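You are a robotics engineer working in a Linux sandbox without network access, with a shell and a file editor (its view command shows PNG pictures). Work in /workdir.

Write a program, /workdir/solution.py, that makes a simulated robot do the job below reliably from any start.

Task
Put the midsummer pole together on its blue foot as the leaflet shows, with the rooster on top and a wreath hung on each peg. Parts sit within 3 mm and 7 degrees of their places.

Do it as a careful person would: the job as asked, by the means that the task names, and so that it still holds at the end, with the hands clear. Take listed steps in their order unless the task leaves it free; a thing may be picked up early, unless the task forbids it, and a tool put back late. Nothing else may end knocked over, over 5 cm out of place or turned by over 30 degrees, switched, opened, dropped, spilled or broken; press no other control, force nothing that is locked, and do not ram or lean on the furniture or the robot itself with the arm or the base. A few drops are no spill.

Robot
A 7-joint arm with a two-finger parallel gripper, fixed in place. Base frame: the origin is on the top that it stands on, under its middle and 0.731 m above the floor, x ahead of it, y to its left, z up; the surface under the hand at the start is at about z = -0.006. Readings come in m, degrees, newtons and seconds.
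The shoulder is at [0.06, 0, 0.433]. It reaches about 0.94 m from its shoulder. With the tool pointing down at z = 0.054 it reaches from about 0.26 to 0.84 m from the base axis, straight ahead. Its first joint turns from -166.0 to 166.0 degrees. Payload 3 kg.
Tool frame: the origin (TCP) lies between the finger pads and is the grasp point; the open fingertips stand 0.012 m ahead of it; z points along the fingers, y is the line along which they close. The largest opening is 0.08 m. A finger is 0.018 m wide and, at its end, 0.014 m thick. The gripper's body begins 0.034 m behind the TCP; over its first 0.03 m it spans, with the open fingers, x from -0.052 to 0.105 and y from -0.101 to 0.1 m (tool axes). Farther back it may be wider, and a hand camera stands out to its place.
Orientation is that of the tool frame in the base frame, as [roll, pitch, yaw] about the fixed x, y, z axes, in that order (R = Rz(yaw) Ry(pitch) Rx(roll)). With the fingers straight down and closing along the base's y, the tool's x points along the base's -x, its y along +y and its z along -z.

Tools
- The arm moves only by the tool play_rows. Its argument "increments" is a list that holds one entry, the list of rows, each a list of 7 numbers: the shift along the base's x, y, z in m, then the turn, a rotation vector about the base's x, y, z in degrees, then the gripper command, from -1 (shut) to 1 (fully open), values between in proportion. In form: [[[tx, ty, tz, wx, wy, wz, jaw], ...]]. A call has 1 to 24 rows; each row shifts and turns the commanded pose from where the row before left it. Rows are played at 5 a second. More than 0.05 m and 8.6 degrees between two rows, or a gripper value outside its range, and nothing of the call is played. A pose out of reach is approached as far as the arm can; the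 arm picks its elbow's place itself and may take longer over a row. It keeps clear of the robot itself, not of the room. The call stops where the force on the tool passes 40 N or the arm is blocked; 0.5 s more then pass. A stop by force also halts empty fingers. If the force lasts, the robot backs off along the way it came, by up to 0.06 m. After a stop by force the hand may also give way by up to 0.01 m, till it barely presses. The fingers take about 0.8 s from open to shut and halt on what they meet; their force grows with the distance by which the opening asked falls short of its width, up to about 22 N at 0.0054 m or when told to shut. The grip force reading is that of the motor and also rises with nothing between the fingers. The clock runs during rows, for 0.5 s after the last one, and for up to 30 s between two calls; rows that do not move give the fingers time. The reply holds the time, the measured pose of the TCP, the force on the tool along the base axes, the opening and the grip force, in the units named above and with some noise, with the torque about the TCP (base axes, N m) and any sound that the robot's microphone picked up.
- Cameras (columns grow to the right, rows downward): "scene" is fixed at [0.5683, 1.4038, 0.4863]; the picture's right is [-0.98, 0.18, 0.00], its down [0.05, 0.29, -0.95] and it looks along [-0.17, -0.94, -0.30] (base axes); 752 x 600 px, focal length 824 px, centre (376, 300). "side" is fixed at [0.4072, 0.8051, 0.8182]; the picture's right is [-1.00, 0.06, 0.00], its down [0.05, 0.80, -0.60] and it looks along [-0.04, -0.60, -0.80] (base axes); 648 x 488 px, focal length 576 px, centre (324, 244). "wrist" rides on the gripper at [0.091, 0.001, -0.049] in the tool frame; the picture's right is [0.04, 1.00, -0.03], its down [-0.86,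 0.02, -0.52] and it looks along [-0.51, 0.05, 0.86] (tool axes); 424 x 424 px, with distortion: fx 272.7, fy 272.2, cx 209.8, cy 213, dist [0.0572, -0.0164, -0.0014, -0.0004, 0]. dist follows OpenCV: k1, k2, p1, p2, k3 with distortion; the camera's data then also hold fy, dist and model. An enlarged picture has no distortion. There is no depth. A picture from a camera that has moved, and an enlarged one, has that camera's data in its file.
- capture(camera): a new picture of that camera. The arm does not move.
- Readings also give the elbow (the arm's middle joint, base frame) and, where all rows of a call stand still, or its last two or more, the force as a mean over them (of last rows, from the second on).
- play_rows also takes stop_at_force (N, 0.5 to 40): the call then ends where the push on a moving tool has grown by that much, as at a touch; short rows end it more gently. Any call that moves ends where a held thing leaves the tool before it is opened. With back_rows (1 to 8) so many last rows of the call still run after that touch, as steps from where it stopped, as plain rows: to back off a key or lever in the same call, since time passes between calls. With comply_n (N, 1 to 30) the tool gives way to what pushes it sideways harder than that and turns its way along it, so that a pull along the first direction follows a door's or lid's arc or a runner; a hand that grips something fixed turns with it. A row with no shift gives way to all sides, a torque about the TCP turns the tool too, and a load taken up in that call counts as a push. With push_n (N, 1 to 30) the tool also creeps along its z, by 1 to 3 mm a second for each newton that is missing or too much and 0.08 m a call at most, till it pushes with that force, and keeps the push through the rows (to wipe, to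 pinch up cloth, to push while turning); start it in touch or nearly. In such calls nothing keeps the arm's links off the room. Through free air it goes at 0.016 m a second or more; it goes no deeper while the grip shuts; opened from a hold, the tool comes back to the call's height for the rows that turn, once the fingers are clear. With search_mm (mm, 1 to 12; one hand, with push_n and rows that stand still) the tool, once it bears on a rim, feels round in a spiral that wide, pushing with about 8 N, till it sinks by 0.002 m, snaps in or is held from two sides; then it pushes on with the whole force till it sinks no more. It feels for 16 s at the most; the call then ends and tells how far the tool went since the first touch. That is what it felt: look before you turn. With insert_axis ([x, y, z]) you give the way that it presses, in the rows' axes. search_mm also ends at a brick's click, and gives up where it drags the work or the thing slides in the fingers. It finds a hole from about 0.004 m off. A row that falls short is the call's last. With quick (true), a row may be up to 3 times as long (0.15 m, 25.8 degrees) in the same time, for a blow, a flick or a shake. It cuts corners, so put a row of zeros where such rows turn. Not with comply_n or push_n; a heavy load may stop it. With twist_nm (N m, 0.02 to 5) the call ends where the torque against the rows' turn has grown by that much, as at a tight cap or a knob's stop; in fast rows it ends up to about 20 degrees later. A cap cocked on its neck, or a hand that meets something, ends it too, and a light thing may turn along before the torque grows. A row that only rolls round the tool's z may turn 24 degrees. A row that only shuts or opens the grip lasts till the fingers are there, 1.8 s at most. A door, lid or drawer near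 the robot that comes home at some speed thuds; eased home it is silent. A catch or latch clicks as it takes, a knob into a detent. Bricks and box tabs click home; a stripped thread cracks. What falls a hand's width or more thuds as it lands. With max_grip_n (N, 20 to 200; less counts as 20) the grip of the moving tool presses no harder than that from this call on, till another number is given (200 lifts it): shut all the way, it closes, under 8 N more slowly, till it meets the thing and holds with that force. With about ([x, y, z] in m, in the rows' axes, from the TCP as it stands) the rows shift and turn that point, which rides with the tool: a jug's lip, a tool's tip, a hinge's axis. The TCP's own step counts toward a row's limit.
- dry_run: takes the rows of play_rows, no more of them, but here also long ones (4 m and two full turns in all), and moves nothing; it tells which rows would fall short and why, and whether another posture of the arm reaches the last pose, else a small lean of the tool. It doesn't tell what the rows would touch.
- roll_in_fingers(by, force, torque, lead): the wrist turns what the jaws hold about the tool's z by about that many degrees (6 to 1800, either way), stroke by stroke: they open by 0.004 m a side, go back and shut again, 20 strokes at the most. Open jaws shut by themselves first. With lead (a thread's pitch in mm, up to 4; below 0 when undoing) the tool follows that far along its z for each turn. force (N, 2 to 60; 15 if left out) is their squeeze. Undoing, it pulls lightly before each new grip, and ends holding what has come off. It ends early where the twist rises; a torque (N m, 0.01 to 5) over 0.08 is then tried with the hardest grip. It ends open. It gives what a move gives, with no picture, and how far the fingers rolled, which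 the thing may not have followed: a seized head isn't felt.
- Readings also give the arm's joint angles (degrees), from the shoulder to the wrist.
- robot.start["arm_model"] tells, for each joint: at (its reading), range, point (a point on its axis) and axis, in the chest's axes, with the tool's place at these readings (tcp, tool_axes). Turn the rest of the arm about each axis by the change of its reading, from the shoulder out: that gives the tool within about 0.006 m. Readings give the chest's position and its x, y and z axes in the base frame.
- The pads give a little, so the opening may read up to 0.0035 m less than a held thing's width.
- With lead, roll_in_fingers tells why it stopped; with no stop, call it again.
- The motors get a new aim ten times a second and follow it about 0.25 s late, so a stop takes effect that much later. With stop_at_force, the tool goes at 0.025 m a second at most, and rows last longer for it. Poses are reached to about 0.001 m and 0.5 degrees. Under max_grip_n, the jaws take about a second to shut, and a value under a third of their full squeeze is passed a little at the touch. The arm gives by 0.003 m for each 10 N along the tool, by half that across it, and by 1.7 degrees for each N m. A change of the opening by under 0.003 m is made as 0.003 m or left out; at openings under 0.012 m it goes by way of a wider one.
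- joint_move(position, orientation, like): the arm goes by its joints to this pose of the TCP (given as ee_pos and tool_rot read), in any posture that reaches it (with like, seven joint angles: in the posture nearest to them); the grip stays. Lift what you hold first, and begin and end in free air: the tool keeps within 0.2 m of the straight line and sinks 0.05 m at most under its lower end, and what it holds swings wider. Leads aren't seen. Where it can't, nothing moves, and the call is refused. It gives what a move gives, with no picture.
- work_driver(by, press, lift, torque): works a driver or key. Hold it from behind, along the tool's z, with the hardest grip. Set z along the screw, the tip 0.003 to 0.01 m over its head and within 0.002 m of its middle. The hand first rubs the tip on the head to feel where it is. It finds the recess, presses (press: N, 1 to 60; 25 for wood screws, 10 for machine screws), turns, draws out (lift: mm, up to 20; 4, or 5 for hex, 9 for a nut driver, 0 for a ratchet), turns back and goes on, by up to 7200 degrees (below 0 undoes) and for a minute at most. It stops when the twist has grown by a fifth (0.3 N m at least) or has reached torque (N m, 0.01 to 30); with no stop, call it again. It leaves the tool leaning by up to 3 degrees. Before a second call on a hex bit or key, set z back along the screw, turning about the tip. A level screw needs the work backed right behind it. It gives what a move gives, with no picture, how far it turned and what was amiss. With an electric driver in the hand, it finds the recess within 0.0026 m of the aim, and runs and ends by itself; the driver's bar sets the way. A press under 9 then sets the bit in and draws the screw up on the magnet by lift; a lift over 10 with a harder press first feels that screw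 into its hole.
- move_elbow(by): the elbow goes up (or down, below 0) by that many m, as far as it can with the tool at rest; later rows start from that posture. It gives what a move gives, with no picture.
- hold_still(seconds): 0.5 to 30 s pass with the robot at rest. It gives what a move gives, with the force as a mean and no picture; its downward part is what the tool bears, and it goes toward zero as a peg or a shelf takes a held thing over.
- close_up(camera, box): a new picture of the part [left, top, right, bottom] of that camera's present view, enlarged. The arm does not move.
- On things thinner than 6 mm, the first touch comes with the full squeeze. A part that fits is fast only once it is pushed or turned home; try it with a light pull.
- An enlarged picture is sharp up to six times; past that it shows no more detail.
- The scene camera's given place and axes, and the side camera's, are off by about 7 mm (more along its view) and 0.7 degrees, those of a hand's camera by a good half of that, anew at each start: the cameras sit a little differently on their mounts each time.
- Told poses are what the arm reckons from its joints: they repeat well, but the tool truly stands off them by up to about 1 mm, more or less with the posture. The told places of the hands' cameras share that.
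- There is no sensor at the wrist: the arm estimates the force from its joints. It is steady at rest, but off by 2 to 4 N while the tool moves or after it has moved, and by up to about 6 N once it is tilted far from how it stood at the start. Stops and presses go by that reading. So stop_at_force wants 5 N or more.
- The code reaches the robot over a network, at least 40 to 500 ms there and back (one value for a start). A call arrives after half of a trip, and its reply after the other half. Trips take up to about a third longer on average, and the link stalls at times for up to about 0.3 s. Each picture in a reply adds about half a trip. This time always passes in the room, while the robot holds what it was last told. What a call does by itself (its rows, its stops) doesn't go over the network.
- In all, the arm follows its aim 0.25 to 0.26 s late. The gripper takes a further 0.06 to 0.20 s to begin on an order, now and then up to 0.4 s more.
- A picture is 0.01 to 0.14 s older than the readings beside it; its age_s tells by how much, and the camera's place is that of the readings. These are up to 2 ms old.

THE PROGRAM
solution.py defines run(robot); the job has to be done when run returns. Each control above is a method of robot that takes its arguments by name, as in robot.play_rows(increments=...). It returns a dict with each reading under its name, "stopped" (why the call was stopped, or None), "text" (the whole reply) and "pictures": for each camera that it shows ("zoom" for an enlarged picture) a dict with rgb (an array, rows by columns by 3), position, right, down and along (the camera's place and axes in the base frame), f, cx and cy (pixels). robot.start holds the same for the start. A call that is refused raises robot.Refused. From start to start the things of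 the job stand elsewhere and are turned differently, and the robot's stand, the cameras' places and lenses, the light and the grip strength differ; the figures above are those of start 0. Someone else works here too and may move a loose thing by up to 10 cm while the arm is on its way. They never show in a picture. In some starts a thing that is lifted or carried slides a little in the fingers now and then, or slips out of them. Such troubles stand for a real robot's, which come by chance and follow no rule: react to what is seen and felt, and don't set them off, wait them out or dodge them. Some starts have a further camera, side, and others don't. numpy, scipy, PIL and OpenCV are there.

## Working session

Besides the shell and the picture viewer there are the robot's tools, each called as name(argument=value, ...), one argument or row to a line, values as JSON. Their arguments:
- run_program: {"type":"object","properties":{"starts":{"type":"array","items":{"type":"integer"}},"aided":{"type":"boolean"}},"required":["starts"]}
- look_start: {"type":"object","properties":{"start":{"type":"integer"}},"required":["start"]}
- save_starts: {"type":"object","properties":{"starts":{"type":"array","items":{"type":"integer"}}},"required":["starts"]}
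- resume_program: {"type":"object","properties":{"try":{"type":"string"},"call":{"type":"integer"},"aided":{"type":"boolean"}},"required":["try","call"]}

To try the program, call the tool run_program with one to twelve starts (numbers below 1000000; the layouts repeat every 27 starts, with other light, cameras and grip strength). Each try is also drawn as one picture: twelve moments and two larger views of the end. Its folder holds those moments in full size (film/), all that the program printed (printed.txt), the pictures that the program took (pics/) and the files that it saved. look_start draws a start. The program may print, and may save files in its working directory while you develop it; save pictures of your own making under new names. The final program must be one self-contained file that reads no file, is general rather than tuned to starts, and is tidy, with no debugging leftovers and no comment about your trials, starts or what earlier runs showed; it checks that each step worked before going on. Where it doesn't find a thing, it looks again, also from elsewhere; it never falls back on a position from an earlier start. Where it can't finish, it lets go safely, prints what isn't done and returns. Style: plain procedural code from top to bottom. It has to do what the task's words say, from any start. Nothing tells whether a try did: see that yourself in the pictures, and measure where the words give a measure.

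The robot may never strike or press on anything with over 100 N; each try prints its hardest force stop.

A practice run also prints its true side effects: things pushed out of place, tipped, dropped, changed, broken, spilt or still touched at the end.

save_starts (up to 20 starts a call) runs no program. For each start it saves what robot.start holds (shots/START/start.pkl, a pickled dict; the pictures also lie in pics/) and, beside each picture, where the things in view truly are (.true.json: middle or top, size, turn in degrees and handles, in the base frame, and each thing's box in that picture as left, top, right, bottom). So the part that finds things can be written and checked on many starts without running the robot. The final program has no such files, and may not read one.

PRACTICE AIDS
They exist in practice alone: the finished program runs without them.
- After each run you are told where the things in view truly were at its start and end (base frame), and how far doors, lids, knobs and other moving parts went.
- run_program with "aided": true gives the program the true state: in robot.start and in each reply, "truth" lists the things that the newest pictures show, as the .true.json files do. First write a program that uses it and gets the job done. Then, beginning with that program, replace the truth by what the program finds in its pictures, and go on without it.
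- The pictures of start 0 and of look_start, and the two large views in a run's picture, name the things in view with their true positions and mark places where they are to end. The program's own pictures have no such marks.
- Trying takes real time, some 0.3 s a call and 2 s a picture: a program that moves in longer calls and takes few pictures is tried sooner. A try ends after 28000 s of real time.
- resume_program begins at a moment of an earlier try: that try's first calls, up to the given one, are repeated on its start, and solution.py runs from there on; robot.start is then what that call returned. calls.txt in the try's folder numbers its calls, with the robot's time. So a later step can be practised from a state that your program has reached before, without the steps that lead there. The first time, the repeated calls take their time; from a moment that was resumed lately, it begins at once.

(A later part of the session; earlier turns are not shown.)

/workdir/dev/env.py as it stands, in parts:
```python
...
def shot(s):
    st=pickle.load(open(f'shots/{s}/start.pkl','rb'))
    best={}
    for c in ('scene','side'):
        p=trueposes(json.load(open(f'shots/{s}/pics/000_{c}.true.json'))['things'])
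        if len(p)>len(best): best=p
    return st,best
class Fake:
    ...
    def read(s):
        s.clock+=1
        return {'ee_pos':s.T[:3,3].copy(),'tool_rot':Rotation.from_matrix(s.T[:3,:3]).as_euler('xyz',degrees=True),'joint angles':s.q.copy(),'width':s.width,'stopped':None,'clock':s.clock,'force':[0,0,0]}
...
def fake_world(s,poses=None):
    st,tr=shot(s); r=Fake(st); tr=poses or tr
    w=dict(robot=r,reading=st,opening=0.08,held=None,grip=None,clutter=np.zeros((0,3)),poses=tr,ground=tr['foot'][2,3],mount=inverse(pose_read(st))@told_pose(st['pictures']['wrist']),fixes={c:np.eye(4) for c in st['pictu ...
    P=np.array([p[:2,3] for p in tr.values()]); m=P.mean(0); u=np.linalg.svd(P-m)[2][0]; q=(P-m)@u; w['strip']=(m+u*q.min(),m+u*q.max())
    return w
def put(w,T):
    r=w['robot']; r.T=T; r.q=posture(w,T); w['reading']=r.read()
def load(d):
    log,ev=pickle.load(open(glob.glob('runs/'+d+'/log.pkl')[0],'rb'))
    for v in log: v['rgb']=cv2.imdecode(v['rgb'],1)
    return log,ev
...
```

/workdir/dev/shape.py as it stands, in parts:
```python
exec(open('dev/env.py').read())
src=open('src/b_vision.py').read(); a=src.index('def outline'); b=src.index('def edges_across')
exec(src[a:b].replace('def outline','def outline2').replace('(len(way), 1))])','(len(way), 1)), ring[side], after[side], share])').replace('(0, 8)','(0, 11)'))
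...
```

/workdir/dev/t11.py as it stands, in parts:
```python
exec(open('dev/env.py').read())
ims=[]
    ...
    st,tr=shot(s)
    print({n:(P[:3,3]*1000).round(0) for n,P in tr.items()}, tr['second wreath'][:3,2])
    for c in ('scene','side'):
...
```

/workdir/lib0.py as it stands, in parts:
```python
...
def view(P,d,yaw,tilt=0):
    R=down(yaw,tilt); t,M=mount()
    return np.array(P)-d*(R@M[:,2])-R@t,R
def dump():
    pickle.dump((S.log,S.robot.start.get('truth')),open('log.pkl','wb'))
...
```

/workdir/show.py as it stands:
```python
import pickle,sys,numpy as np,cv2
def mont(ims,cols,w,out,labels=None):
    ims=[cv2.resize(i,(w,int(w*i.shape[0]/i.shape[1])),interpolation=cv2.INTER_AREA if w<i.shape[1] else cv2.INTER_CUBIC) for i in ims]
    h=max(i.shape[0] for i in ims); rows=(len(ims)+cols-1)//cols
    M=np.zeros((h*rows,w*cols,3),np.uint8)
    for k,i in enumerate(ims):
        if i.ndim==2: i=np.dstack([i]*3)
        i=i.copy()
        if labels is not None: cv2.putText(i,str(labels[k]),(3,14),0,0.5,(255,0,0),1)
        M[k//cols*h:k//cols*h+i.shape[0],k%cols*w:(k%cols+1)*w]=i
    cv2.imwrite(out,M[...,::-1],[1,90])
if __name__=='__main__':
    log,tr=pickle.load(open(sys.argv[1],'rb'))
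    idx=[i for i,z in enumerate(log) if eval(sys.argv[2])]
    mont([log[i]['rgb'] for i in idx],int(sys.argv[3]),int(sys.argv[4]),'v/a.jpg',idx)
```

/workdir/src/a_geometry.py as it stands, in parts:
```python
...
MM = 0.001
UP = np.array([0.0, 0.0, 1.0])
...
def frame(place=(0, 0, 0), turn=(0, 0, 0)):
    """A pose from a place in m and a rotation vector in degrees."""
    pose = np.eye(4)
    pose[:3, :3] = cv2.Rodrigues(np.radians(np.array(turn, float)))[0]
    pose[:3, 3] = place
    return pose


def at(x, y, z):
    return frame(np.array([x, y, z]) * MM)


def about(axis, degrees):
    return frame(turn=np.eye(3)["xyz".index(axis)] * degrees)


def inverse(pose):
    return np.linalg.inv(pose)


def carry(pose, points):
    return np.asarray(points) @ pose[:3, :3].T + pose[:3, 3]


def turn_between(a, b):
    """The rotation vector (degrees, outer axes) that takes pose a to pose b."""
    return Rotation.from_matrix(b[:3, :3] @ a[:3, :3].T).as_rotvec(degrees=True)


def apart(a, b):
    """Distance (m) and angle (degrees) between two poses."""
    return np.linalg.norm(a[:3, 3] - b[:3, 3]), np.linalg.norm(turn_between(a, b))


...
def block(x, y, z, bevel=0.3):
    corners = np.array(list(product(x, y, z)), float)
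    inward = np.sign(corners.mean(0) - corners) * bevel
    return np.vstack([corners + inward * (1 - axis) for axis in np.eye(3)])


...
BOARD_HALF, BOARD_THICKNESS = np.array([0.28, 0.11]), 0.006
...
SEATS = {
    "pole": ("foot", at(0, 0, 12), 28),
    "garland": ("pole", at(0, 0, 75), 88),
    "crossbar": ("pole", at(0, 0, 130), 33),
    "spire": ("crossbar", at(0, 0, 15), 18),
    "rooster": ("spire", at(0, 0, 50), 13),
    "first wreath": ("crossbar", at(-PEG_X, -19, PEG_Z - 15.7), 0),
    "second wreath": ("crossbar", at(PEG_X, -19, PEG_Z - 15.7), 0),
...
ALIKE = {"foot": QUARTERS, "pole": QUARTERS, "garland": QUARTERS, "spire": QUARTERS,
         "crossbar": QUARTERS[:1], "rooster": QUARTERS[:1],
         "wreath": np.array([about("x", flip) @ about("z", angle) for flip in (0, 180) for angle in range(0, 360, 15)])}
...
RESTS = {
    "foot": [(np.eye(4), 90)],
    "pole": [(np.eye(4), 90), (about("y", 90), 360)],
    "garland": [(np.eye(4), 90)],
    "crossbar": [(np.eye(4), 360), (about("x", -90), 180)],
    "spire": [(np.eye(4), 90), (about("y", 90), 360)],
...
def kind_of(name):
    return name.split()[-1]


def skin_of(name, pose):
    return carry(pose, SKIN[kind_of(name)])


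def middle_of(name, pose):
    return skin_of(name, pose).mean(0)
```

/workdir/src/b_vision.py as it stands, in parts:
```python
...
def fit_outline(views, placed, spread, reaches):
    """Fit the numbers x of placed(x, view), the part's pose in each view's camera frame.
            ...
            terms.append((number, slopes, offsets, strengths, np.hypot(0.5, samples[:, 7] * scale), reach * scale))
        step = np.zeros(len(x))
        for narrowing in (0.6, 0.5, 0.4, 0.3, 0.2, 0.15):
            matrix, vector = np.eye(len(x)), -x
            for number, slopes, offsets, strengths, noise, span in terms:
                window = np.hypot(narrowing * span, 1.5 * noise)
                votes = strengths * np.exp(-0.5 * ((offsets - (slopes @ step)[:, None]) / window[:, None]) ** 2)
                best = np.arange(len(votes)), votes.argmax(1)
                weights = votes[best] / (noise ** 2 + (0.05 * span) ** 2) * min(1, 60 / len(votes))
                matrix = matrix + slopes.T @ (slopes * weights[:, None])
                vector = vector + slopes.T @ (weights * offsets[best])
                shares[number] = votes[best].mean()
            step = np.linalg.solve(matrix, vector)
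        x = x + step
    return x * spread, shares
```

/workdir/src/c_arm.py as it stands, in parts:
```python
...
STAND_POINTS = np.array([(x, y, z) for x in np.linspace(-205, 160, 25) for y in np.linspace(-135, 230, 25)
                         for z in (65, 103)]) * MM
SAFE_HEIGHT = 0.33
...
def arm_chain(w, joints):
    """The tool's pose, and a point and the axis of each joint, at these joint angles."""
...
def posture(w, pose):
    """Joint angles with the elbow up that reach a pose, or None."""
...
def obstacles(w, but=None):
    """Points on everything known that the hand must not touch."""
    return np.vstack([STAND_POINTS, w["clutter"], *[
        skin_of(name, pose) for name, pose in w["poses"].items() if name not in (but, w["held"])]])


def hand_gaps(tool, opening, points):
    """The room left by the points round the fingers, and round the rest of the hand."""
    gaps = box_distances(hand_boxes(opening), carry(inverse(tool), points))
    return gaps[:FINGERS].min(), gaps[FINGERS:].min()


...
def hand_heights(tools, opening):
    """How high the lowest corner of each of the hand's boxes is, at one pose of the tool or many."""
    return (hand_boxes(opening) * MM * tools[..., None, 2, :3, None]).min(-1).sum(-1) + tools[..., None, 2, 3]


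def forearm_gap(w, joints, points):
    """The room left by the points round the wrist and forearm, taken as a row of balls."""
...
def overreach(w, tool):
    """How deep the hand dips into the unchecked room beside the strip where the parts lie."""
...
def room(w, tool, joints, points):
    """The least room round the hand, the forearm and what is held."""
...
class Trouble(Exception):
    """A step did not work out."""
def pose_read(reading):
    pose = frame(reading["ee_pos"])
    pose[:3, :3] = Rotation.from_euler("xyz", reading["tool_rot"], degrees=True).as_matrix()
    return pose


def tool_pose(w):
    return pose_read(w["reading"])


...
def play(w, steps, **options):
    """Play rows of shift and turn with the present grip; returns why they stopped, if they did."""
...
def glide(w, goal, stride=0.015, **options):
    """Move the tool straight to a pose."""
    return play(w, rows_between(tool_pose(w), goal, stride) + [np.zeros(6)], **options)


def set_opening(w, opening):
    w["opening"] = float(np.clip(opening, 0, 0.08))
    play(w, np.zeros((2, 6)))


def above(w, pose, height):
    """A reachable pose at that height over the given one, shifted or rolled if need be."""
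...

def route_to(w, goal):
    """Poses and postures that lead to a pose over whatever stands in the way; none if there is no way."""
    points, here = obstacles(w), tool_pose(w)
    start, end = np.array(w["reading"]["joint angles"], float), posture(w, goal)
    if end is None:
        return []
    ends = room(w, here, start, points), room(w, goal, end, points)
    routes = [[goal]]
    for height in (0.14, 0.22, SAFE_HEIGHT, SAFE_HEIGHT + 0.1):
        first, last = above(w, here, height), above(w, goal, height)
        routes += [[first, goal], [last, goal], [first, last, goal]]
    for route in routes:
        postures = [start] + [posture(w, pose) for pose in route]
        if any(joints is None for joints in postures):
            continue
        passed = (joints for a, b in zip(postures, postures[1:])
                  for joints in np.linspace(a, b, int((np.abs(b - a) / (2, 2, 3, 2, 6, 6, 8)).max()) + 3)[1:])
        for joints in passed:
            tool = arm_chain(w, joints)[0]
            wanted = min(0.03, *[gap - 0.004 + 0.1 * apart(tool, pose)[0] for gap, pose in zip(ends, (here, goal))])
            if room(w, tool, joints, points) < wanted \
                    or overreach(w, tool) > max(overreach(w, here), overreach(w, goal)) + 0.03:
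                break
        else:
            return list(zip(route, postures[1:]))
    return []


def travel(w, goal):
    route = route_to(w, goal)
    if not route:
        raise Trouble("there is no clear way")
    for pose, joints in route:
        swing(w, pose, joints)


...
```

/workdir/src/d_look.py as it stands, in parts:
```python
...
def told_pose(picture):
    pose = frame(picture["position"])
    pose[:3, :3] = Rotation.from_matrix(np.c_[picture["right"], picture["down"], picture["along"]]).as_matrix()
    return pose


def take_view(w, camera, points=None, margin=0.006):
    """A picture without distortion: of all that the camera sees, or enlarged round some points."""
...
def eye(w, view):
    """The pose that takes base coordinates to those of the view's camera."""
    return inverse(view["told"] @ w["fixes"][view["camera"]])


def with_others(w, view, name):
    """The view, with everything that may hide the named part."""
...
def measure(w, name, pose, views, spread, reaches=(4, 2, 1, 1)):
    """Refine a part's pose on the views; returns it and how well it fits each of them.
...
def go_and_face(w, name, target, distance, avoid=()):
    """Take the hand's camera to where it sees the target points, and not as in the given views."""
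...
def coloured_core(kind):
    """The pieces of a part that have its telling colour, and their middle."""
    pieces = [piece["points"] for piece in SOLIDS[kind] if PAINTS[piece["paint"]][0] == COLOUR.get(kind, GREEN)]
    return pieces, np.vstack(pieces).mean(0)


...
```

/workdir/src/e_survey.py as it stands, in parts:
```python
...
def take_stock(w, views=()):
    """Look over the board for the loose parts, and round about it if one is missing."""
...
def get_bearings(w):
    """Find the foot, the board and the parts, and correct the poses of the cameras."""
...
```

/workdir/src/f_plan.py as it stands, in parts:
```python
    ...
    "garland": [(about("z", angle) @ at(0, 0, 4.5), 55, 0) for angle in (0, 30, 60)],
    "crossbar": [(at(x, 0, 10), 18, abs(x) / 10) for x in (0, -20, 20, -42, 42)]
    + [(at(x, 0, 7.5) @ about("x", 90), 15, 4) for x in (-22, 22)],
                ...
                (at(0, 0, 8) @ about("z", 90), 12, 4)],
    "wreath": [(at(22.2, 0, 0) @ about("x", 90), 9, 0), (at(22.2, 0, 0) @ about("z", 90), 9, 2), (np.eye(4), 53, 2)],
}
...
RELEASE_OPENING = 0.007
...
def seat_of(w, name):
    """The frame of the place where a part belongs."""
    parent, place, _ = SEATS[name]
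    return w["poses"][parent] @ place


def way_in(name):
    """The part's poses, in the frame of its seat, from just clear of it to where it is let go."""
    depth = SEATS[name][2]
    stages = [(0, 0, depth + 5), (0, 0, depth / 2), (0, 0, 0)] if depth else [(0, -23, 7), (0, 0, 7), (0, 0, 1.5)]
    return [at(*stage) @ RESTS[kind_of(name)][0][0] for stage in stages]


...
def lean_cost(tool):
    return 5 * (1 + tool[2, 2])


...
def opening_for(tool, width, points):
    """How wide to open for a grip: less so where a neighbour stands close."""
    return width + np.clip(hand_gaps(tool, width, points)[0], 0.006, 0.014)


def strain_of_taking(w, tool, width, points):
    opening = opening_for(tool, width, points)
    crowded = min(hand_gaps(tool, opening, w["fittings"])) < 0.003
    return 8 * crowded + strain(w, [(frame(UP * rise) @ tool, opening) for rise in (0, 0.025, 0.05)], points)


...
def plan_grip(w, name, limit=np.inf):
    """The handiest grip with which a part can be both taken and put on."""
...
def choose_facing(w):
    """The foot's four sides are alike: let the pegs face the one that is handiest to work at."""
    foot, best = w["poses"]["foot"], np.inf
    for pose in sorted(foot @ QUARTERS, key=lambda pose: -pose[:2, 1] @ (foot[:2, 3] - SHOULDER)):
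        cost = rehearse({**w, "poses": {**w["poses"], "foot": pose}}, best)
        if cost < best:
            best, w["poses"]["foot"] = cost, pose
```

View /workdir/v/a.jpg

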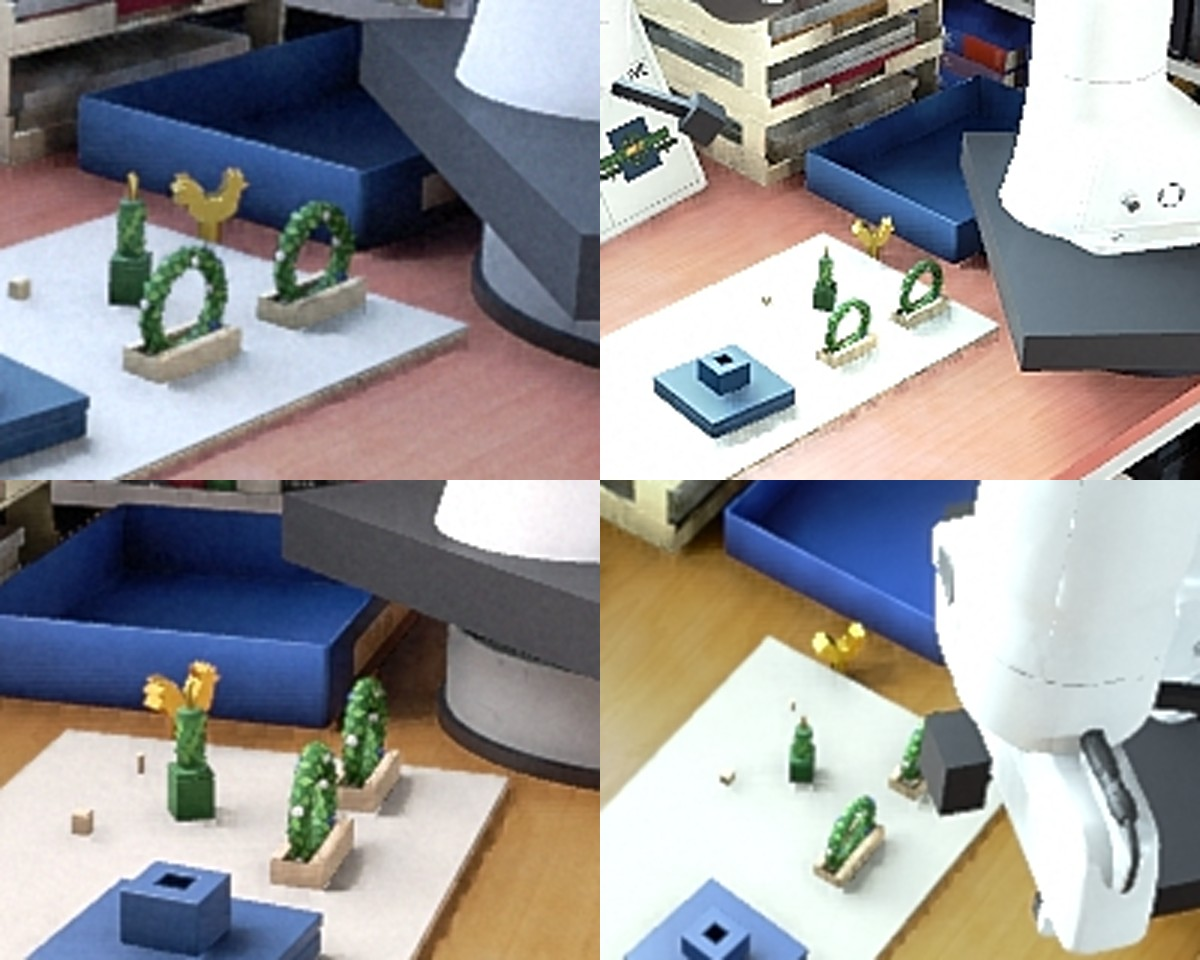

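```bash
cd /workdir && python3 - <<'E'
p='src/f_plan.py'; s=open(p).read()
s=s.replace('''    "wreath": [(at(22.2, 0, 0) @ about("x", 90), 9, 0), (at(22.2, 0, 0) @ about("z", 90), 9, 2), (np.eye(4), 53, 2)],''',
'''    "wreath": [(at(22.1, 0, 0) @ about("y", roll) @ about("x", 90), 9, reluctance)
               for roll, reluctance in ((0, 0), (90, 4), (-20, 6), (20, 6))] + [(np.eye(4), 53, 2)],''')
s=s.replace("(0, -20, 20, -42, 42)","(0, -20, 20, -36, 36)")
s=s.replace('''    fit = (tools[:, 2, 2] < -0.45) & (np.abs(tools[:, 2, 1]) < 0.3) \\
        & (heights''','''    fit = (tools[:, 2, 2] < -0.45) & (heights''')
s=s.replace("return 5 * (1 + tool[2, 2])","return 5 * (1 + tool[2, 2]) + 3 * abs(tool[2, 1])")
open(p,'w').write(s)

p='src/c_arm.py'; s=open(p).read()
a=s.index('def route_to'); b=s.index('def travel')
s=s[:a]+'''def leg_is_clear(w, leg, points, ends, margin):
    """Whether the arm keeps a margin between two postures; near its tight ends less will do."""
    steps = int((np.abs(leg[1] - leg[0]) / (2, 2, 3, 2, 6, 6, 8)).max()) + 3
    for joints in np.linspace(*leg, steps)[1:]:
        tool = arm_chain(w, joints)[0]
        wanted = min(margin, *[gap - 0.004 + 0.1 * apart(tool, pose)[0] for pose, gap, _ in ends])
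        if room(w, tool, joints, points) < wanted or overreach(w, tool) > max(dip for _, _, dip in ends) + 0.03:
            return False
    return True


def route_to(w, goal):
    """Poses and postures that lead to a pose over whatever stands in the way; none if there is no way."""
    points = obstacles(w)
    stops = [(tool_pose(w), np.array(w["reading"]["joint angles"], float)), (goal, posture(w, goal))]
    if stops[1][1] is None:
        return []
    ends = [(pose, room(w, pose, joints, points), overreach(w, pose)) for pose, joints in stops]
    if leg_is_clear(w, (stops[0][1], stops[1][1]), points, ends, 0.03):
        return stops[1:]
    centre = w["poses"].get("foot", np.eye(4))[:3, 3]
    for margin in (0.03, 0.012):
        reached = [[stop] for stop in stops]
        for back, height, side in product((0, 0.06, 0.14), (0.14, 0.22, SAFE_HEIGHT, SAFE_HEIGHT + 0.1), (0, 1)):
            pose, joints = stops[side]
            away = (carry(pose, (0, 0, -0.1)) - centre) * (1, 1, 0)
            via = above(w, frame(away * back / (np.linalg.norm(away) + MM)) @ pose, height)
            via = (via, posture(w, via))
            if via[1] is not None and leg_is_clear(w, (joints, via[1]), points, ends, margin):
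                reached[side].append(via)
                for other in reached[1 - side]:
                    if leg_is_clear(w, (via[1], other[1]), points, ends, margin):
                        return ([other, via] if side else [via, other]) + stops[1:]
    return []


'''+s[b:]
open(p,'w').write(s)
p='src/b_vision.py'; s=open(p).read()
s=s.replace("min(1, 60 / len(votes))","min(1, 30 / len(votes))")
open(p,'w').write(s)
E
cat > src/g_work.py <<'E'


# ---------------------------------------------------------------- taking a part

# The turns about the vertical to try, since a wide view doesn't tell them apart.
DOUBTS = {"pole": range(0, 90, 18), "garland": range(0, 90, 10), "crossbar": (0, 180),
          "spire": range(0, 90, 18), "rooster": (0, 180), "wreath": (0,)}


def refit(w, name, pose, views, reaches):
    """Measure a loose part; if it then stands flat on the board, take it to do so exactly."""
    pose, shares = measure(w, name, pose, views, (5, 5, 4, 3, 3, 8), reaches)
    axis = np.abs(pose[2, :3]).argmax()
    lean = np.degrees(np.cross(pose[:3, axis] * np.sign(pose[2, axis]), UP))
    if kind_of(name) != "wreath" and np.linalg.norm(lean) < 3:
        pivot = frame(middle_of(name, pose))
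        pose = pivot @ frame(turn=lean) @ inverse(pivot) @ pose
        height = skin_of(name, pose)[:, 2].min() - w["ground"]
        for level in (0, -BOARD_THICKNESS):
            if abs(height - level) < 0.002:
                return measure(w, name, frame(UP * (level - height)) @ pose, views, (3, 3, 0.4, 0.1, 0.1, 5), (2, 1))
    return pose, shares


def locate(w, name):
    """Measure a loose part closely from two sides; returns the views."""
    kind, views = kind_of(name), []
    for _ in range(2):
        points = skin_of(name, w["poses"][name])
        go_and_face(w, name, points, 0.24 if kind in ("pole", "crossbar") else 0.18, views)
        views.append(take_view(w, "wrist", points, 0.014))
    pivot = frame(carry(w["poses"][name], coloured_core(kind)[1]))
    trials = [measure(w, name, pivot @ about("z", angle) @ inverse(pivot) @ w["poses"][name], views,
                      (5, 5, 4, 3, 3, 8), (8, 4, 2, 1)) for angle in DOUBTS[kind]]
    pose, shares = refit(w, name, max(trials, key=lambda trial: trial[1].mean())[0], views, (2, 1))
    if shares.min() < 0.33:
        del w["poses"][name]
        raise Trouble(f"the {name} is not where it was seen")
    w["poses"][name] = pose
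    return views


def look_again(w, name, views):
    """Add a view of a loose part from where the hand is, and make sure that it is still there."""
    old = w["poses"][name]
    views.append(take_view(w, "wrist", skin_of(name, old)))
    pose, shares = refit(w, name, old, views, (2, 1))
    if shares[-1] < 0.3:
        del w["poses"][name]
        raise Trouble(f"the {name} has been moved")
    w["poses"][name] = pose
    return pose


def settle(w, goal):
    """Creep up on a pose till the readings say that the tool is there."""
    for _ in range(3):
        if np.all(apart(tool_pose(w), goal) < np.array([0.3 * MM, 0.25])):
            break
        glide(w, goal, 0.008)


def pick(w, name):
    """Grip a loose part and lift it."""
    views = locate(w, name)
    plan = plan_grip(w, name)
    if plan["cost"] == np.inf:
        raise Trouble(f"there is no way to grip the {name}")
    hold = inverse(w["poses"][name]) @ plan["take"]
    clear = max(skin_of(name, w["poses"][name])[:, 2].max() + 0.012, w["ground"] + 0.035)
    rise = frame(UP * min(0.05, clear - hand_heights(plan["take"], 0).min()))
    opening = opening_for(plan["take"], plan["width"], obstacles(w, but=name))
    set_opening(w, max(opening, 0.04))
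    travel(w, rise @ plan["take"])
    tool = look_again(w, name, views) @ hold
    set_opening(w, opening)
    glide(w, rise @ tool)
    try:
        if glide(w, tool, 0.004, stop_at_force=7):
            raise Trouble(f"the hand met something on its way to the {name}")
        settle(w, look_again(w, name, views) @ hold)
        set_opening(w, 0)
        if abs(w["reading"]["width"] + 0.001 - plan["width"]) > 0.0035:
            raise Trouble(f"the fingers did not get the {name} squarely")
    except Trouble:
        set_opening(w, opening)
        glide(w, rise @ tool)
        raise
    change = inverse(tool_pose(w)) @ w["poses"][name] @ hold
    w["grip"] = frame(change[:3, 3] * (1, 0, 1), turn_between(np.eye(4), change) * (0, 1, 0)) @ inverse(hold)
    w["held"], w["held width"] = name, w["reading"]["width"]
    w["turn"] = inverse(seat_of(w, name) @ way_in(name)[-1]) @ plan["put"] @ inverse(hold)
    glide(w, frame(UP * 0.05) @ tool_pose(w), 0.006)


# ---------------------------------------------------------------- lining it up

# How a part may have slid between the pads: along x and z (mm), and about y (degrees).
SLIDES = [at(x, 0, z) @ about("y", angle) for x, z, angle in product((0, -6, 6), (0, -6, 6), (0, -12, 12))]


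def shift_of_stack(w, view, spread, reaches):
    """How far the parts on the foot seem shifted in a view, and how well they fit then."""
    entries = [{**with_others(w, view, name), "pose": w["poses"][name]}
               for name in w["mounted"][1:5] or ["foot"]]
    x, shares = fit_outline(entries, lambda x, entry: eye(w, view) @ frame(x * MM) @ entry["pose"], spread, reaches)
    return frame(x * MM), shares.max()


def sight_stack(w, views):
    """Correct where the seat is by the hand's camera, and then the fixed camera by the seat."""
    shift, share = shift_of_stack(w, views["wrist"], (1, 1, 0.4), (3, 2, 1, 1))
    if share < 0.4:
        w["foot known"] = False
        raise Trouble("the foot is not where it was")
    for name in w["mounted"][1:] or ["foot"]:
        w["poses"][name] = shift @ w["poses"][name]
    if "scene" in views:
        shift, share = shift_of_stack(w, views["scene"], (2, 2, 2), (4, 2, 1, 1))
        if share > 0.5:
            w["fixes"]["scene"] = inverse(eye(w, views["scene"]) @ shift @ views["scene"]["told"])
        else:
            del views["scene"]


def sight_grip(w, name, views):
    """Measure how the held part sits between the pads."""
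    entries = [{**with_others(w, view, name), "eye": eye(w, view) @ view["tool"]} for view in views.values()]
    loose = kind_of(name) in ("garland", "wreath")
    spread, trials = (1.5, 0.3, 1.5, 1 if loose else 0.2, 2, 1 if loose else 0.2, 6 if name == "garland" else 0.5), []
    for slide in SLIDES:
        def grip(x):
            return frame(x[:3] * MM, x[3:6]) @ slide @ w["grip"] @ about("z", x[6])

        x, shares = fit_outline(entries, lambda x, entry: entry["eye"] @ grip(x), spread, (5, 3, 2, 1, 1))
        trials.append((shares.mean() + 0.05 * (not trials), grip(x), shares))
        if len(trials) == 1 and shares.min() > 0.62 and np.abs(x[:6]).max() < 2:
            break
    w["grip"] = max(trials, key=lambda trial: trial[0])[1]
    return len(trials), max(trials, key=lambda trial: trial[0])[2]


def joint_points(w, name):
    """Points round the place where the held part meets its seat."""
    if kind_of(name) == "wreath":
        return carry(seat_of(w, name), block((-28, 28), (-30, 18), (-20, 35)) * MM)
    return carry(seat_of(w, name) @ at(0, 0, SEATS[name][2]), block((-18, 18), (-18, 18), (-35, 25)) * MM)


def joint_views(w, name, cameras):
    points = np.vstack([joint_points(w, name), skin_of(name, tool_pose(w) @ w["grip"])])
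    return {camera: take_view(w, camera, points) for camera in cameras}


def tool_for(w, name, stage):
    """The tool's pose that has the held part at a stage of its way in."""
    return seat_of(w, name) @ stage @ w["turn"] @ inverse(w["grip"])


def line_up(w, name):
    """Bring the held part to just before its seat, measuring both till they are in line."""
    entry = way_in(name)[0]
    clear = (at(0, 0, 15) if SEATS[name][2] else at(0, -15, 0)) @ entry
    besides = [tool_for(w, name, clear) @ at(0, y, 0) for y in ((35, -35, 0) if SEATS[name][2] else (0,))]
    travel(w, next((tool for tool in besides[:-1] if route_to(w, tool)), besides[-1]))
    views = joint_views(w, name, w["cameras"])
    sight_stack(w, views)
    sight_grip(w, name, views)
    glide(w, tool_for(w, name, clear), 0.01)
    for _ in range(3):
        settle(w, tool_for(w, name, entry))
        sight_grip(w, name, joint_views(w, name, views))
        if apart(tool_pose(w), tool_for(w, name, entry))[0] < 1.5 * MM:
            break
    settle(w, tool_for(w, name, entry))


# ---------------------------------------------------------------- putting it on

def short_of_seat(w, name):
    """How far (mm) the held part still is above its place."""
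    return (inverse(seat_of(w, name)) @ tool_pose(w) @ w["grip"])[2, 3] / MM


def slide_on(w, name):
    """Lower the held part onto its seat and press it home; where it catches, ease it a little aside."""
    depth = SEATS[name][2]
    lip = [(58, 2.5), (52, 0.8)] if name == "garland" else []
    stages = [(depth - 4, 0.8), *lip, (3, 2.5), (-5, 0.8)]
    nudges = [(0, 0)] + [about("z", angle)[:2, 0] * size for size in (0.7, 1.4) for angle in (0, 180, 90, 270)]
    while stages and nudges:
        height, stride = stages[0]
        if not glide(w, tool_for(w, name, at(*nudges[0], height)), stride * MM, stop_at_force=6.5):
            del stages[0]
        elif short_of_seat(w, name) < 2.5:
            play(w, [(0, 0, -MM, 0, 0, 0)] * 4 + [np.zeros(6)] * 2 + [(0, 0, 1.8 * MM, 0, 0, 0)] * 2)
            return
        else:
            del nudges[0]
            for nudge in nudges[:1]:
                glide(w, tool_for(w, name, at(*nudge, short_of_seat(w, name) + 1.5)), MM)
    glide(w, tool_for(w, name, at(0, 0, depth + 20)), 0.004)
    raise Trouble(f"the {name} did not go on")


def hang(w, name):
    """Pass the held wreath over its peg's head and lower it onto the peg."""
    for stage in way_in(name)[1:]:
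        glide(w, tool_for(w, name, stage), 0.003)
    settle(w, tool_for(w, name, way_in(name)[-1]))


def let_go(w):
    name, w["held"] = w["held"], None
    w["poses"][name] = tool_pose(w) @ w["grip"]
    set_opening(w, w["held width"] + RELEASE_OPENING)
    glide(w, tool_pose(w) @ at(0, 0, -45), 0.006)


# ---------------------------------------------------------------- checking the work

# How far each part may be from its place: sideways and up (mm), tilted and turned (degrees).
PLAY = {"foot": (3, 0.3, 0.02, 2), "pole": (0.5, 1.5, 0.3, 0.1), "garland": (1, 2, 1, 4), "crossbar": (0.5, 1.5, 0.5, 2),
        "spire": (0.5, 1.5, 0.3, 0.3), "rooster": (1, 2, 1, 5), "wreath": (3, 2, 3, 5)}


def misplacement(w, name):
    """How far (mm and degrees) a part is from its place."""
    pose = inverse(seat_of(w, name) @ RESTS[kind_of(name)][0][0]) @ w["poses"][name]
    if kind_of(name) == "wreath":
        return np.linalg.norm(pose[:3, 3]) / MM, np.degrees(np.arccos(min(1, abs(pose[2, 2]))))
    return np.linalg.norm(pose[:3, 3]) / MM, min(apart(pose, turn)[1] for turn in ALIKE[name])


def inspect(w, names):
    """Measure the parts on the foot from two sides; returns how well each was seen."""
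    newest, views = skin_of(names[-1], w["poses"][names[-1]]), []
    whole = np.vstack([skin_of(name, w["poses"][name]) for name in names])
    for _ in range(2):
        go_and_face(w, names[-1], newest, 0.22, views)
        if not views and not w["held"]:
            set_opening(w, 0.08)
        views += [take_view(w, "wrist", points, 0.01) for points in (whole, newest)]
    seen = {}
    for name in names:
        aside, up, tilt, turn = PLAY[kind_of(name)]
        pose = w["poses"][name] if name == "foot" else seat_of(w, name) @ RESTS[kind_of(name)][0][0]
        w["poses"][name], shares = measure(w, name, pose, views[name == names[-1]::2], (aside, aside, up, tilt, tilt, turn))
        seen[name] = shares
    return seen


def new_world(robot):
    start = robot.start
    return {"robot": robot, "reading": start, "opening": 0.08, "held": None, "poses": {}, "mounted": ["foot"],
            "ground": 0.0, "clutter": np.zeros((0, 3)), "cameras": ["wrist"],
            "mount": inverse(pose_read(start)) @ told_pose(start["pictures"]["wrist"]),
            "fixes": {"scene": np.eye(4), "wrist": np.eye(4)}}


def run(robot):
    w = new_world(robot)
    get_bearings(w)
    choose_facing(w)
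    for name in SEATS:
        for attempt in range(4):
            try:
                if name not in w["poses"]:
                    take_stock(w)
                if not w["held"]:
                    pick(w, name)
                line_up(w, name)
                (slide_on if SEATS[name][2] else hang)(w, name)
                let_go(w)
                inspect(w, w["mounted"] + [name])
                w["mounted"].append(name)
                break
            except Trouble as trouble:
                print(trouble)
        else:
            return
E
cat > dev/t12.py <<'E'
# dry rehearsal of all routes, no vision
exec(open('dev/env.py').read())
def desc(T): 
    return 'h%dt%d'%((np.degrees(np.arctan2(T[0,1],-T[1,1]))-np.degrees(np.arctan2(T[1,3],T[0,3]-0.06)))%360, np.round(np.degrees(np.arctan2(T[2,0],-T[2,2]))))+('r%d'%np.degrees(np.arcsin(T[2,1])) if abs(T[2,1])>0.1 else '')
def fv(w): return {'camera':'wrist','told':tool_pose(w)@w['mount']}
def tr(tag,f,*a):
    t=time.time()
    try: f(*a)
    except Trouble as e: print('!!',tag,e,end=' '); return False
    if time.time()-t>8: print('(slow',tag,'%.0f)'%(time.time()-t),end='')
    return True
for s in SS:
    w=fake_world(s); w['fittings']=np.zeros((0,3)); t=time.time(); w['mounted']=['foot']
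    if SWAP: w['poses']['first wreath'],w['poses']['second wreath']=w['poses']['second wreath'],w['poses']['first wreath']
    choose_facing(w); print(s,'%.0fs'%(time.time()-t),end=' '); r=w['robot']
    for n in SEATS:
        vs=[]; r.width=0.08; w['reading']=r.read()
        for _ in range(2): tr(n+' look',go_and_face,w,n,skin_of(n,w['poses'][n]),0.24 if n in('pole','crossbar') else 0.18,vs); vs.append(fv(w))
        p=plan_grip(w,n)
        if p['cost']>11: print('|',n[:2],'%.0f'%p['cost'],('w%d '%(p['width']*1000)+desc(p['take'])+'>'+desc(p['put']) if 'take' in p else ''),end='')
        if 'take' in p:
            hold=inverse(w['poses'][n])@p['take']
            clear = max(skin_of(n, w["poses"][n])[:, 2].max() + 0.012, w["ground"] + 0.035)
            rise = frame(UP * min(0.05, clear - hand_heights(p["take"], 0).min()))
            r.width=max(0.04,p['width']+0.014); w['reading']=r.read()
            tr(n+' take',travel,w,rise@p['take'])
            r.width=p['width']; put(w,frame(UP*0.05)@p['take']); w['held']=n; w['grip']=inverse(hold)
            w['turn']=inverse(seat_of(w,n)@way_in(n)[-1])@p['put']@inverse(hold)
            clear=(at(0,0,15) if SEATS[n][2] else at(0,-15,0))@way_in(n)[0]
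            besides=[tool_for(w,n,clear)@at(0,y,0) for y in ((35,-35,0) if SEATS[n][2] else (0,))]
            k=next((k for k,tool in enumerate(besides) if route_to(w,tool)),None)
            if k is None or k==2: print('!!',n,'besides',k,end=' ')
            w['held']=None; r.width+=0.007; put(w,p['put']@at(0,0,-45))
        w['poses'][n]=seat_of(w,n)@RESTS[kind_of(n)][0][0]; w['mounted'].append(n); vs=[]
        for _ in range(2): tr(n+' inspect',go_and_face,w,n,skin_of(n,w['poses'][n]),0.22,vs); vs+=[fv(w)]*2
    print('moves',r.n,'%.0fs'%(time.time()-t),flush=True)
E
cat > dev/par.sh <<'E'
#!/bin/bash
# usage: par.sh script 'prefix'
cd /workdir
(echo "SS=range(0,27,2);$2"; cat $1) | OMP_NUM_THREADS=1 python3 - > v/p1.txt 2>&1 &
(echo "SS=range(1,27,2);$2"; cat $1) | OMP_NUM_THREADS=1 python3 - > v/p2.txt 2>&1; wait; cat v/p1.txt v/p2.txt
E
chmod +x dev/par.sh; dev/par.sh dev/t12.py SWAP=0
```

```text
Still running in the background as job /tmp/bash_jobs.1000/106657691a33 (pid 3066).
```

```bash
cd /workdir && cat v/p1.txt v/p2.txt
```

```text
0 21s moves 44 42s
2 28s moves 44 50s
4 13s moves 44 29s
6 50s | se 19 w9 h190t31>h248t73r-9moves 45 81s
8 29s moves 46 53s
10 17s moves 40 35s
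12 15s moves 42 31s
14 22s !! crossbar besides None moves 47 44s
16 16s moves 42 30s
18 16s moves 54 38s
20 18s moves 42 35s
22 15s !! second wreath besides None moves 37 37s
24 24s moves 45 47s
26 17s moves 44 35s
1 24s moves 44 43s
3 18s moves 45 38s
5 24s moves 43 44s
7 17s moves 47 34s
9 14s moves 40 30s
11 16s | ga 12 w55 h248t45>h173t45!! crossbar besides None moves 44 37s
13 12s !! first wreath besides None moves 45 33s
15 15s moves 43 32s
17 15s moves 44 34s
19 18s moves 54 36s
21 21s moves 38 41s
23 15s !! crossbar take there is no clear way moves 44 39s
25 16s !! crossbar besides None moves 45 40s
```

```bash
cd /workdir && python3 - <<'E'
s=open('dev/t12.py').read()
s=s.replace("for s in SS:","""_rt=route_to
def route_to(w,goal):
    r=_rt(w,goal)
    if not r:
        pts=obstacles(w); here=tool_pose(w); q=np.array(w['reading']['joint angles']); qg=posture(w,goal)
        print('\\n  noroute',w['held'],'here',here[:3,3],desc(here),q,'goal',goal[:3,3],desc(goal),qg, *(() if qg is None or q.ndim==0 else ('room %.3f %.3f'%(room(w,here,q,pts),room(w,goal,qg,pts)),overreach(w,here),overreach(w,goal))))
        pickle.dump(({k:v for k,v in w.items() if k!='robot'},goal),open('v/nr%d.pkl'%s,'wb'))
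    return r
for s in SS:""")
open('dev/t12.py','w').write(s)
E
(echo "SS=[14,22,11];SWAP=0"; cat dev/t12.py) | OMP_NUM_THREADS=1 python3 - > v/p1.txt 2>&1 & (echo "SS=[13,23,25];SWAP=0"; cat dev/t12.py) | OMP_NUM_THREADS=1 python3 - > v/p2.txt 2>&1; wait; cat v/p1.txt v/p2.txt
```

```text
14 28s 
  noroute crossbar here [ 0.23 -0.12  0.06] h168t30 [-34.99  26.16   0.31 162.89  16.77  21.21  -4.95] goal [ 0.34 -0.2   0.21] h328t30 [ -39.75   -3.2    -1.05  162.52 -117.21   14.44  -38.98] room 0.003 0.021 0.0 0.0

  noroute crossbar here [ 0.23 -0.12  0.06] h168t30 [-34.99  26.16   0.31 162.89  16.77  21.21  -4.95] goal [ 0.4  -0.17  0.21] h319t30 [ -28.74    1.17   -0.98  157.51 -100.43   17.92  -45.65] room 0.003 0.031 0.0 0.0

  noroute crossbar here [ 0.23 -0.12  0.06] h168t30 [-34.99  26.16   0.31 162.89  16.77  21.21  -4.95] goal [ 0.37 -0.19  0.21] h324t30 [ -34.05   -1.17   -1.    160.32 -108.43   16.2   -42.51] room 0.003 0.020 0.0 0.0
!! crossbar besides None moves 47 54s
22 18s 
  noroute second wreath here [ 0.04 -0.7   0.09] h177t0 [-91.74  54.95   0.    86.98   0.    38.07   2.26] goal [ 0.08 -0.35  0.14] h219t-15 [ -78.51   14.04    2.07  154.45  103.22    7.02 -132.08] room 0.035 0.019 0.0 0.0
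!! second wreath besides None moves 37 41s
11 17s | ga 12 w55 h248t45>h173t45
  noroute crossbar here [0.24 0.11 0.07] h138t30 [ 29.3   26.34   0.68 160.7   49.09  24.74 -10.29] goal [0.42 0.2  0.21] h168t30 [ 27.32  14.94   0.08 133.43   5.32  61.4    5.62] room 0.002 0.031 0.0 0.0

  noroute crossbar here [0.24 0.11 0.07] h138t30 [ 29.3   26.34   0.68 160.7   49.09  24.74 -10.29] goal [0.44 0.13 0.21] h178t30 [ 19.11  14.14   0.01 134.65   0.64  61.2    0.66] room 0.002 0.021 0.0 0.0

  noroute crossbar here [0.24 0.11 0.07] h138t30 [ 29.3   26.34   0.68 160.7   49.09  24.74 -10.29] goal [0.43 0.17 0.21] h173t30 [ 23.24  14.38   0.05 134.28   3.    61.26   3.14] room 0.002 0.020 0.0 0.0
!! crossbar besides None moves 44 38s
13 15s 
  noroute first wreath here [ 0.5  -0.34  0.08] h2t0 [ -37.48   39.17    0.    121.5     0.     19.33 -182.49] goal [ 0.37 -0.1   0.13] h57t-45 [  -5.26   23.39   -0.48  143.39  -37.24   54.9  -191.51] room 0.034 0.015 0.0 0.00916615310517227
!! first wreath besides None moves 45 40s
23 17s 
  noroute None here [ 0.24 -0.22  0.21] h350t-15 [ -50.9    -7.82    0.05  166.46    4.01   36.23 -174.39] goal [ 0.22 -0.15  0.05] h15t-15 [ -33.55   30.18   -3.12  168.24    9.87   -3.6  -198.22] room 0.071 0.020 0.0 0.03305712777006882
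!! crossbar take there is no clear way moves 44 40s
25 17s 
  noroute crossbar here [ 0.21 -0.15  0.07] h7t-15 [ -40.08   25.96   -2.37  170.37    3.8    -1.36 -188.14] goal [ 0.35 -0.16  0.21] h233t-15 [ -24.36   -6.35    0.48  168.28   55.19   13.59 -101.31] room 0.002 0.021 0.08888769517388198 0.0

  noroute crossbar here [ 0.21 -0.15  0.07] h7t-15 [ -40.08   25.96   -2.37  170.37    3.8    -1.36 -188.14] goal [ 0.38 -0.23  0.21] h239t-15 [ -33.45    1.04    0.53  158.45   46.45   17.4  -101.12] room 0.002 0.031 0.08888769517388198 0.0

  noroute crossbar here [ 0.21 -0.15  0.07] h7t-15 [ -40.08   25.96   -2.37  170.37    3.8    -1.36 -188.14] goal [ 0.37 -0.2   0.21] h236t-15 [ -29.3    -2.64    0.5   163.48   50.69   15.48 -101.49] room 0.002 0.020 0.08888769517388198 0.0
!! crossbar besides None moves 45 41s
```

```bash
cd /workdir && python3 - <<'E'
p='src/c_arm.py'; s=open(p).read()
a=s.index('    centre = w["poses"].get("foot"'); b=s.index('def travel')
s=s[:a]+'''    trees, chance = [[[stop]] for stop in stops], np.random.default_rng(0)
    for turn, height, side in product(range(12), (0.14, 0.22, SAFE_HEIGHT, SAFE_HEIGHT + 0.1, 0), (0, 1)):
        path, margin = trees[side][chance.integers(len(trees[side])) if turn % 2 else 0], 0.03 / (1 + 0.2 * turn)
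        pose, joints = path[-1]
        via = above(w, frame((*chance.normal(0, 0.06 if turn else 0, 2), 0)) @ pose, height)
        path = path + [(via, posture(w, via))]
        if path[-1][1] is not None and leg_is_clear(w, (joints, path[-1][1]), points, ends, margin):
            trees[side].append(path)
            for other in trees[1 - side]:
                if leg_is_clear(w, (path[-1][1], other[-1][1]), points, ends, margin):
                    return other[1:] + path[::-1] if side else path[1:] + other[::-1]
    return []


'''+s[b:]
open(p,'w').write(s)
p='src/g_work.py'; s=open(p).read()
s=s.replace('''    glide(w, frame(UP * 0.05) @ tool_pose(w), 0.006)
''','''    glide(w, frame(UP * headroom(w, name)) @ tool_pose(w), 0.006)
''')
s=s.replace('''def pick(w, name):''','''def headroom(w, name):
    """How far a part is to be lifted: less where it lies under the edge of the robot's stand."""
    points, low, high = skin_of(name, w["poses"][name]), STAND_POINTS.min(0) - 0.012, STAND_POINTS.max(0) + 0.012
    under = np.all((points[:, :2] > low[:2]) & (points[:, :2] < high[:2]), axis=1)
    return (low[2] - points[under, 2]).min(initial=0.05)


def pick(w, name):''')
open(p,'w').write(s)
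s=open('dev/t12.py').read()
s=s.replace("put(w,frame(UP*0.05)@p['take'])","put(w,frame(UP*headroom(w,n))@p['take'])")
open('dev/t12.py','w').write(s)
E
(echo "SS=[14,22,11];SWAP=0"; cat dev/t12.py) | OMP_NUM_THREADS=1 python3 - > v/p1.txt 2>&1 & (echo "SS=[13,23,25];SWAP=0"; cat dev/t12.py) | OMP_NUM_THREADS=1 python3 - > v/p2.txt 2>&1; wait; cat v/p1.txt v/p2.txt
```

```text
14 29s moves 47 50s
22 17s moves 37 38s
11 17s | ga 12 w55 h248t45>h173t45
  noroute crossbar here [0.24 0.11 0.06] h138t30 [ 29.71  28.95   0.76 159.31  51.63  23.95 -12.57] goal [0.42 0.2  0.21] h168t30 [ 27.32  14.94   0.08 133.43   5.32  61.4    5.62] room 0.012 0.031 0.0 0.0

  noroute crossbar here [0.24 0.11 0.06] h138t30 [ 29.71  28.95   0.76 159.31  51.63  23.95 -12.57] goal [0.44 0.13 0.21] h178t30 [ 19.11  14.14   0.01 134.65   0.64  61.2    0.66] room 0.012 0.021 0.0 0.0

  noroute crossbar here [0.24 0.11 0.06] h138t30 [ 29.71  28.95   0.76 159.31  51.63  23.95 -12.57] goal [0.43 0.17 0.21] h173t30 [ 23.24  14.38   0.05 134.28   3.    61.26   3.14] room 0.012 0.020 0.0 0.0
!! crossbar besides None moves 44 47s
13 16s moves 45 41s
23 18s 
  noroute None here [ 0.24 -0.22  0.21] h350t-15 [ -50.9    -7.82    0.05  166.46    4.01   36.23 -174.39] goal [ 0.22 -0.15  0.05] h15t-15 [ -33.55   30.18   -3.12  168.24    9.87   -3.6  -198.22] room 0.071 0.020 0.0 0.03305712777006882
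!! crossbar take there is no clear way 
  noroute crossbar here [ 0.22 -0.15  0.06] h15t-15 [ -33.24   29.2    -3.44  168.64    9.71   -3.   -198.09] goal [ 0.34 -0.25  0.22] h302t-15 [ -44.57    0.39    0.34  154.55   21.23   35.72 -143.66] room 0.012 0.021 0.029567239568003237 0.0

  noroute crossbar here [ 0.22 -0.15  0.06] h15t-15 [ -33.24   29.2    -3.44  168.64    9.71   -3.   -198.09] goal [ 0.41 -0.26  0.22] h297t-15 [ -39.59    7.93    0.33  144.09   21.4    37.63 -138.37] room 0.012 0.031 0.029567239568003237 0.0

  noroute crossbar here [ 0.22 -0.15  0.06] h15t-15 [ -33.24   29.2    -3.44  168.64    9.71   -3.   -198.09] goal [ 0.37 -0.25  0.22] h299t-15 [ -41.88    4.16    0.34  149.45   21.46   36.53 -140.98] room 0.012 0.020 0.029567239568003237 0.0
!! crossbar besides None moves 46 64s
25 17s 
  noroute crossbar here [ 0.21 -0.15  0.06] h7t-15 [ -40.56   28.95   -1.58  169.21    5.07   -3.21 -189.06] goal [ 0.35 -0.16  0.21] h233t-15 [ -24.36   -6.35    0.48  168.28   55.19   13.59 -101.31] room 0.012 0.021 0.09918769517388198 0.0

  noroute crossbar here [ 0.21 -0.15  0.06] h7t-15 [ -40.56   28.95   -1.58  169.21    5.07   -3.21 -189.06] goal [ 0.38 -0.23  0.21] h239t-15 [ -33.45    1.04    0.53  158.45   46.45   17.4  -101.12] room 0.012 0.031 0.09918769517388198 0.0

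  noroute crossbar here [ 0.21 -0.15  0.06] h7t-15 [ -40.56   28.95   -1.58  169.21    5.07   -3.21 -189.06] goal [ 0.37 -0.2   0.21] h236t-15 [ -29.3    -2.64    0.5   163.48   50.69   15.48 -101.49] room 0.012 0.020 0.09918769517388198 0.0
!! crossbar besides None moves 45 58s
```

```bash
cd /workdir && cat > dev/t13.py <<'E'
exec(open('dev/env.py').read())
for s in (11,25):
    w,goal=pickle.load(open('v/nr%d.pkl'%s,'rb')); w['robot']=Fake(shot(s)[0])
    here=tool_pose(w); pts=obstacles(w)
    print(s,skin_of('crossbar',here@w['grip']).min(0),skin_of('crossbar',here@w['grip']).max(0),w['strip'])
    for d in [(0,0,0),(20,0,0),(40,0,0),(60,0,0),(40,0,30),(40,0,60),(40,0,100),(40,0,150),(0,-40,0),(0,-40,50)]:
        T=at(*d)@here; q=posture(w,T)
        print(d,q,None if q is None else (np.round(1000*room(w,T,q,pts)),np.array(hand_gaps(T,0.018,pts))*1000,round(1000*forearm_gap(w,q,pts)),overreach(w,T)))
E
python3 - < dev/t13.py
```

```text
11 [0.12 0.1  0.04] [0.29 0.16 0.05] (array([0.21, 0.17]), array([0.64, 0.17]))
(0, 0, 0) [ 29.71  28.95   0.76 159.31  51.63  23.95 -12.57] (np.float32(12.0), array([68.79, 14.48], dtype=float32), 77, 0.0)
(20, 0, 0) [ 26.8   29.07   0.66 157.35  45.1   24.94  -8.67] (np.float32(-3.0), array([64.38, -2.51], dtype=float32), 71, 0.0)
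(40, 0, 0) [ 24.24  29.36   0.57 155.12  39.39  26.24  -5.28] (np.float32(-17.0), array([ 44.87, -16.75], dtype=float32), 63, 0.0)
(60, 0, 0) [ 22.01  29.85   0.5  152.62  34.53  27.8   -2.39] (np.float32(-24.0), array([ 25.71, -23.77], dtype=float32), 57, 0.0)
(40, 0, 30) [ 23.17  22.4    0.46 158.27  34.01  29.34  -0.48] (np.float32(-11.0), array([ 47.97, -11.46], dtype=float32), 94, 0.0)
(40, 0, 60) [ 22.04  15.25   0.39 160.85  29.04  33.29   3.96] (np.float32(4.0), array([62.09,  8.19], dtype=float32), 124, 0.0)
(40, 0, 100) [ 20.66   5.66   0.34 163.3   23.65  39.82   8.91] (np.float32(35.0), array([67.29, 36.4 ], dtype=float32), 165, 0.0)
(40, 0, 150) [ 19.27  -5.89   0.31 164.71  19.    49.43  13.54] (np.float32(57.0), array([86.63, 60.36], dtype=float32), 214, 0.0)
(0, -40, 0) [ 21.74  28.86   0.78 161.65  45.64  21.52 -14.58] (np.float32(9.0), array([69.05,  9.33], dtype=float32), 66, np.float64(0.11259914125838293))
(0, -40, 50) [ 18.8   15.15   0.37 167.79  31.75  27.41  -2.94] (np.float32(0.0), array([67.41, 26.64], dtype=float32), 125, np.float64(0.06259914125838292))
25 [ 0.12 -0.2   0.04] [ 0.26 -0.08  0.05] (array([ 0.23, -0.01]), array([ 0.54, -0.42]))
(0, 0, 0) [ -40.56   28.95   -1.58  169.21    5.07   -3.21 -189.06] (np.float32(12.0), array([43.33, 14.65], dtype=float32), 121, np.float64(0.09918769517388198))
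(20, 0, 0) [ -39.09   28.54   -1.2   167.24    2.47   -0.78 -184.7 ] (np.float32(12.0), array([58.75, 17.31], dtype=float32), 125, np.float64(0.043515927290432466))
(40, 0, 0) [ -38.35   28.34   -0.36  165.08   -0.08    1.57 -180.62] (np.float32(2.0), array([70.76,  2.09], dtype=float32), 129, 0.0)
(60, 0, 0) [ -36.52   28.34    0.74  162.75    2.84    3.9  -180.69] (np.float32(-12.0), array([ 54.55, -11.62], dtype=float32), 115, 0.0)
(40, 0, 30) [ -39.36   20.19   -0.16  167.94   -2.66    6.86 -178.83] (np.float32(8.0), array([74.61,  9.86], dtype=float32), 149, 0.0)
(40, 0, 60) [ -39.07   11.65   -0.02  170.36   -1.16   12.99 -179.92] (np.float32(7.0), array([73.73, 23.11], dtype=float32), 169, 0.0)
(40, 0, 100) None None
(40, 0, 150) None None
(0, -40, 0) [ -44.91   28.57   -6.53  165.01   -9.73    1.23 -183.29] (np.float32(12.0), array([67.12, 26.46], dtype=float32), 124, np.float64(0.18405592858854242))
(0, -40, 50) [ -55.65   14.71   -0.45  168.92  -23.     11.55 -174.95] (np.float32(0.0), array([64.96, 33.54], dtype=float32), 173, np.float64(0.1340559285885424))
```

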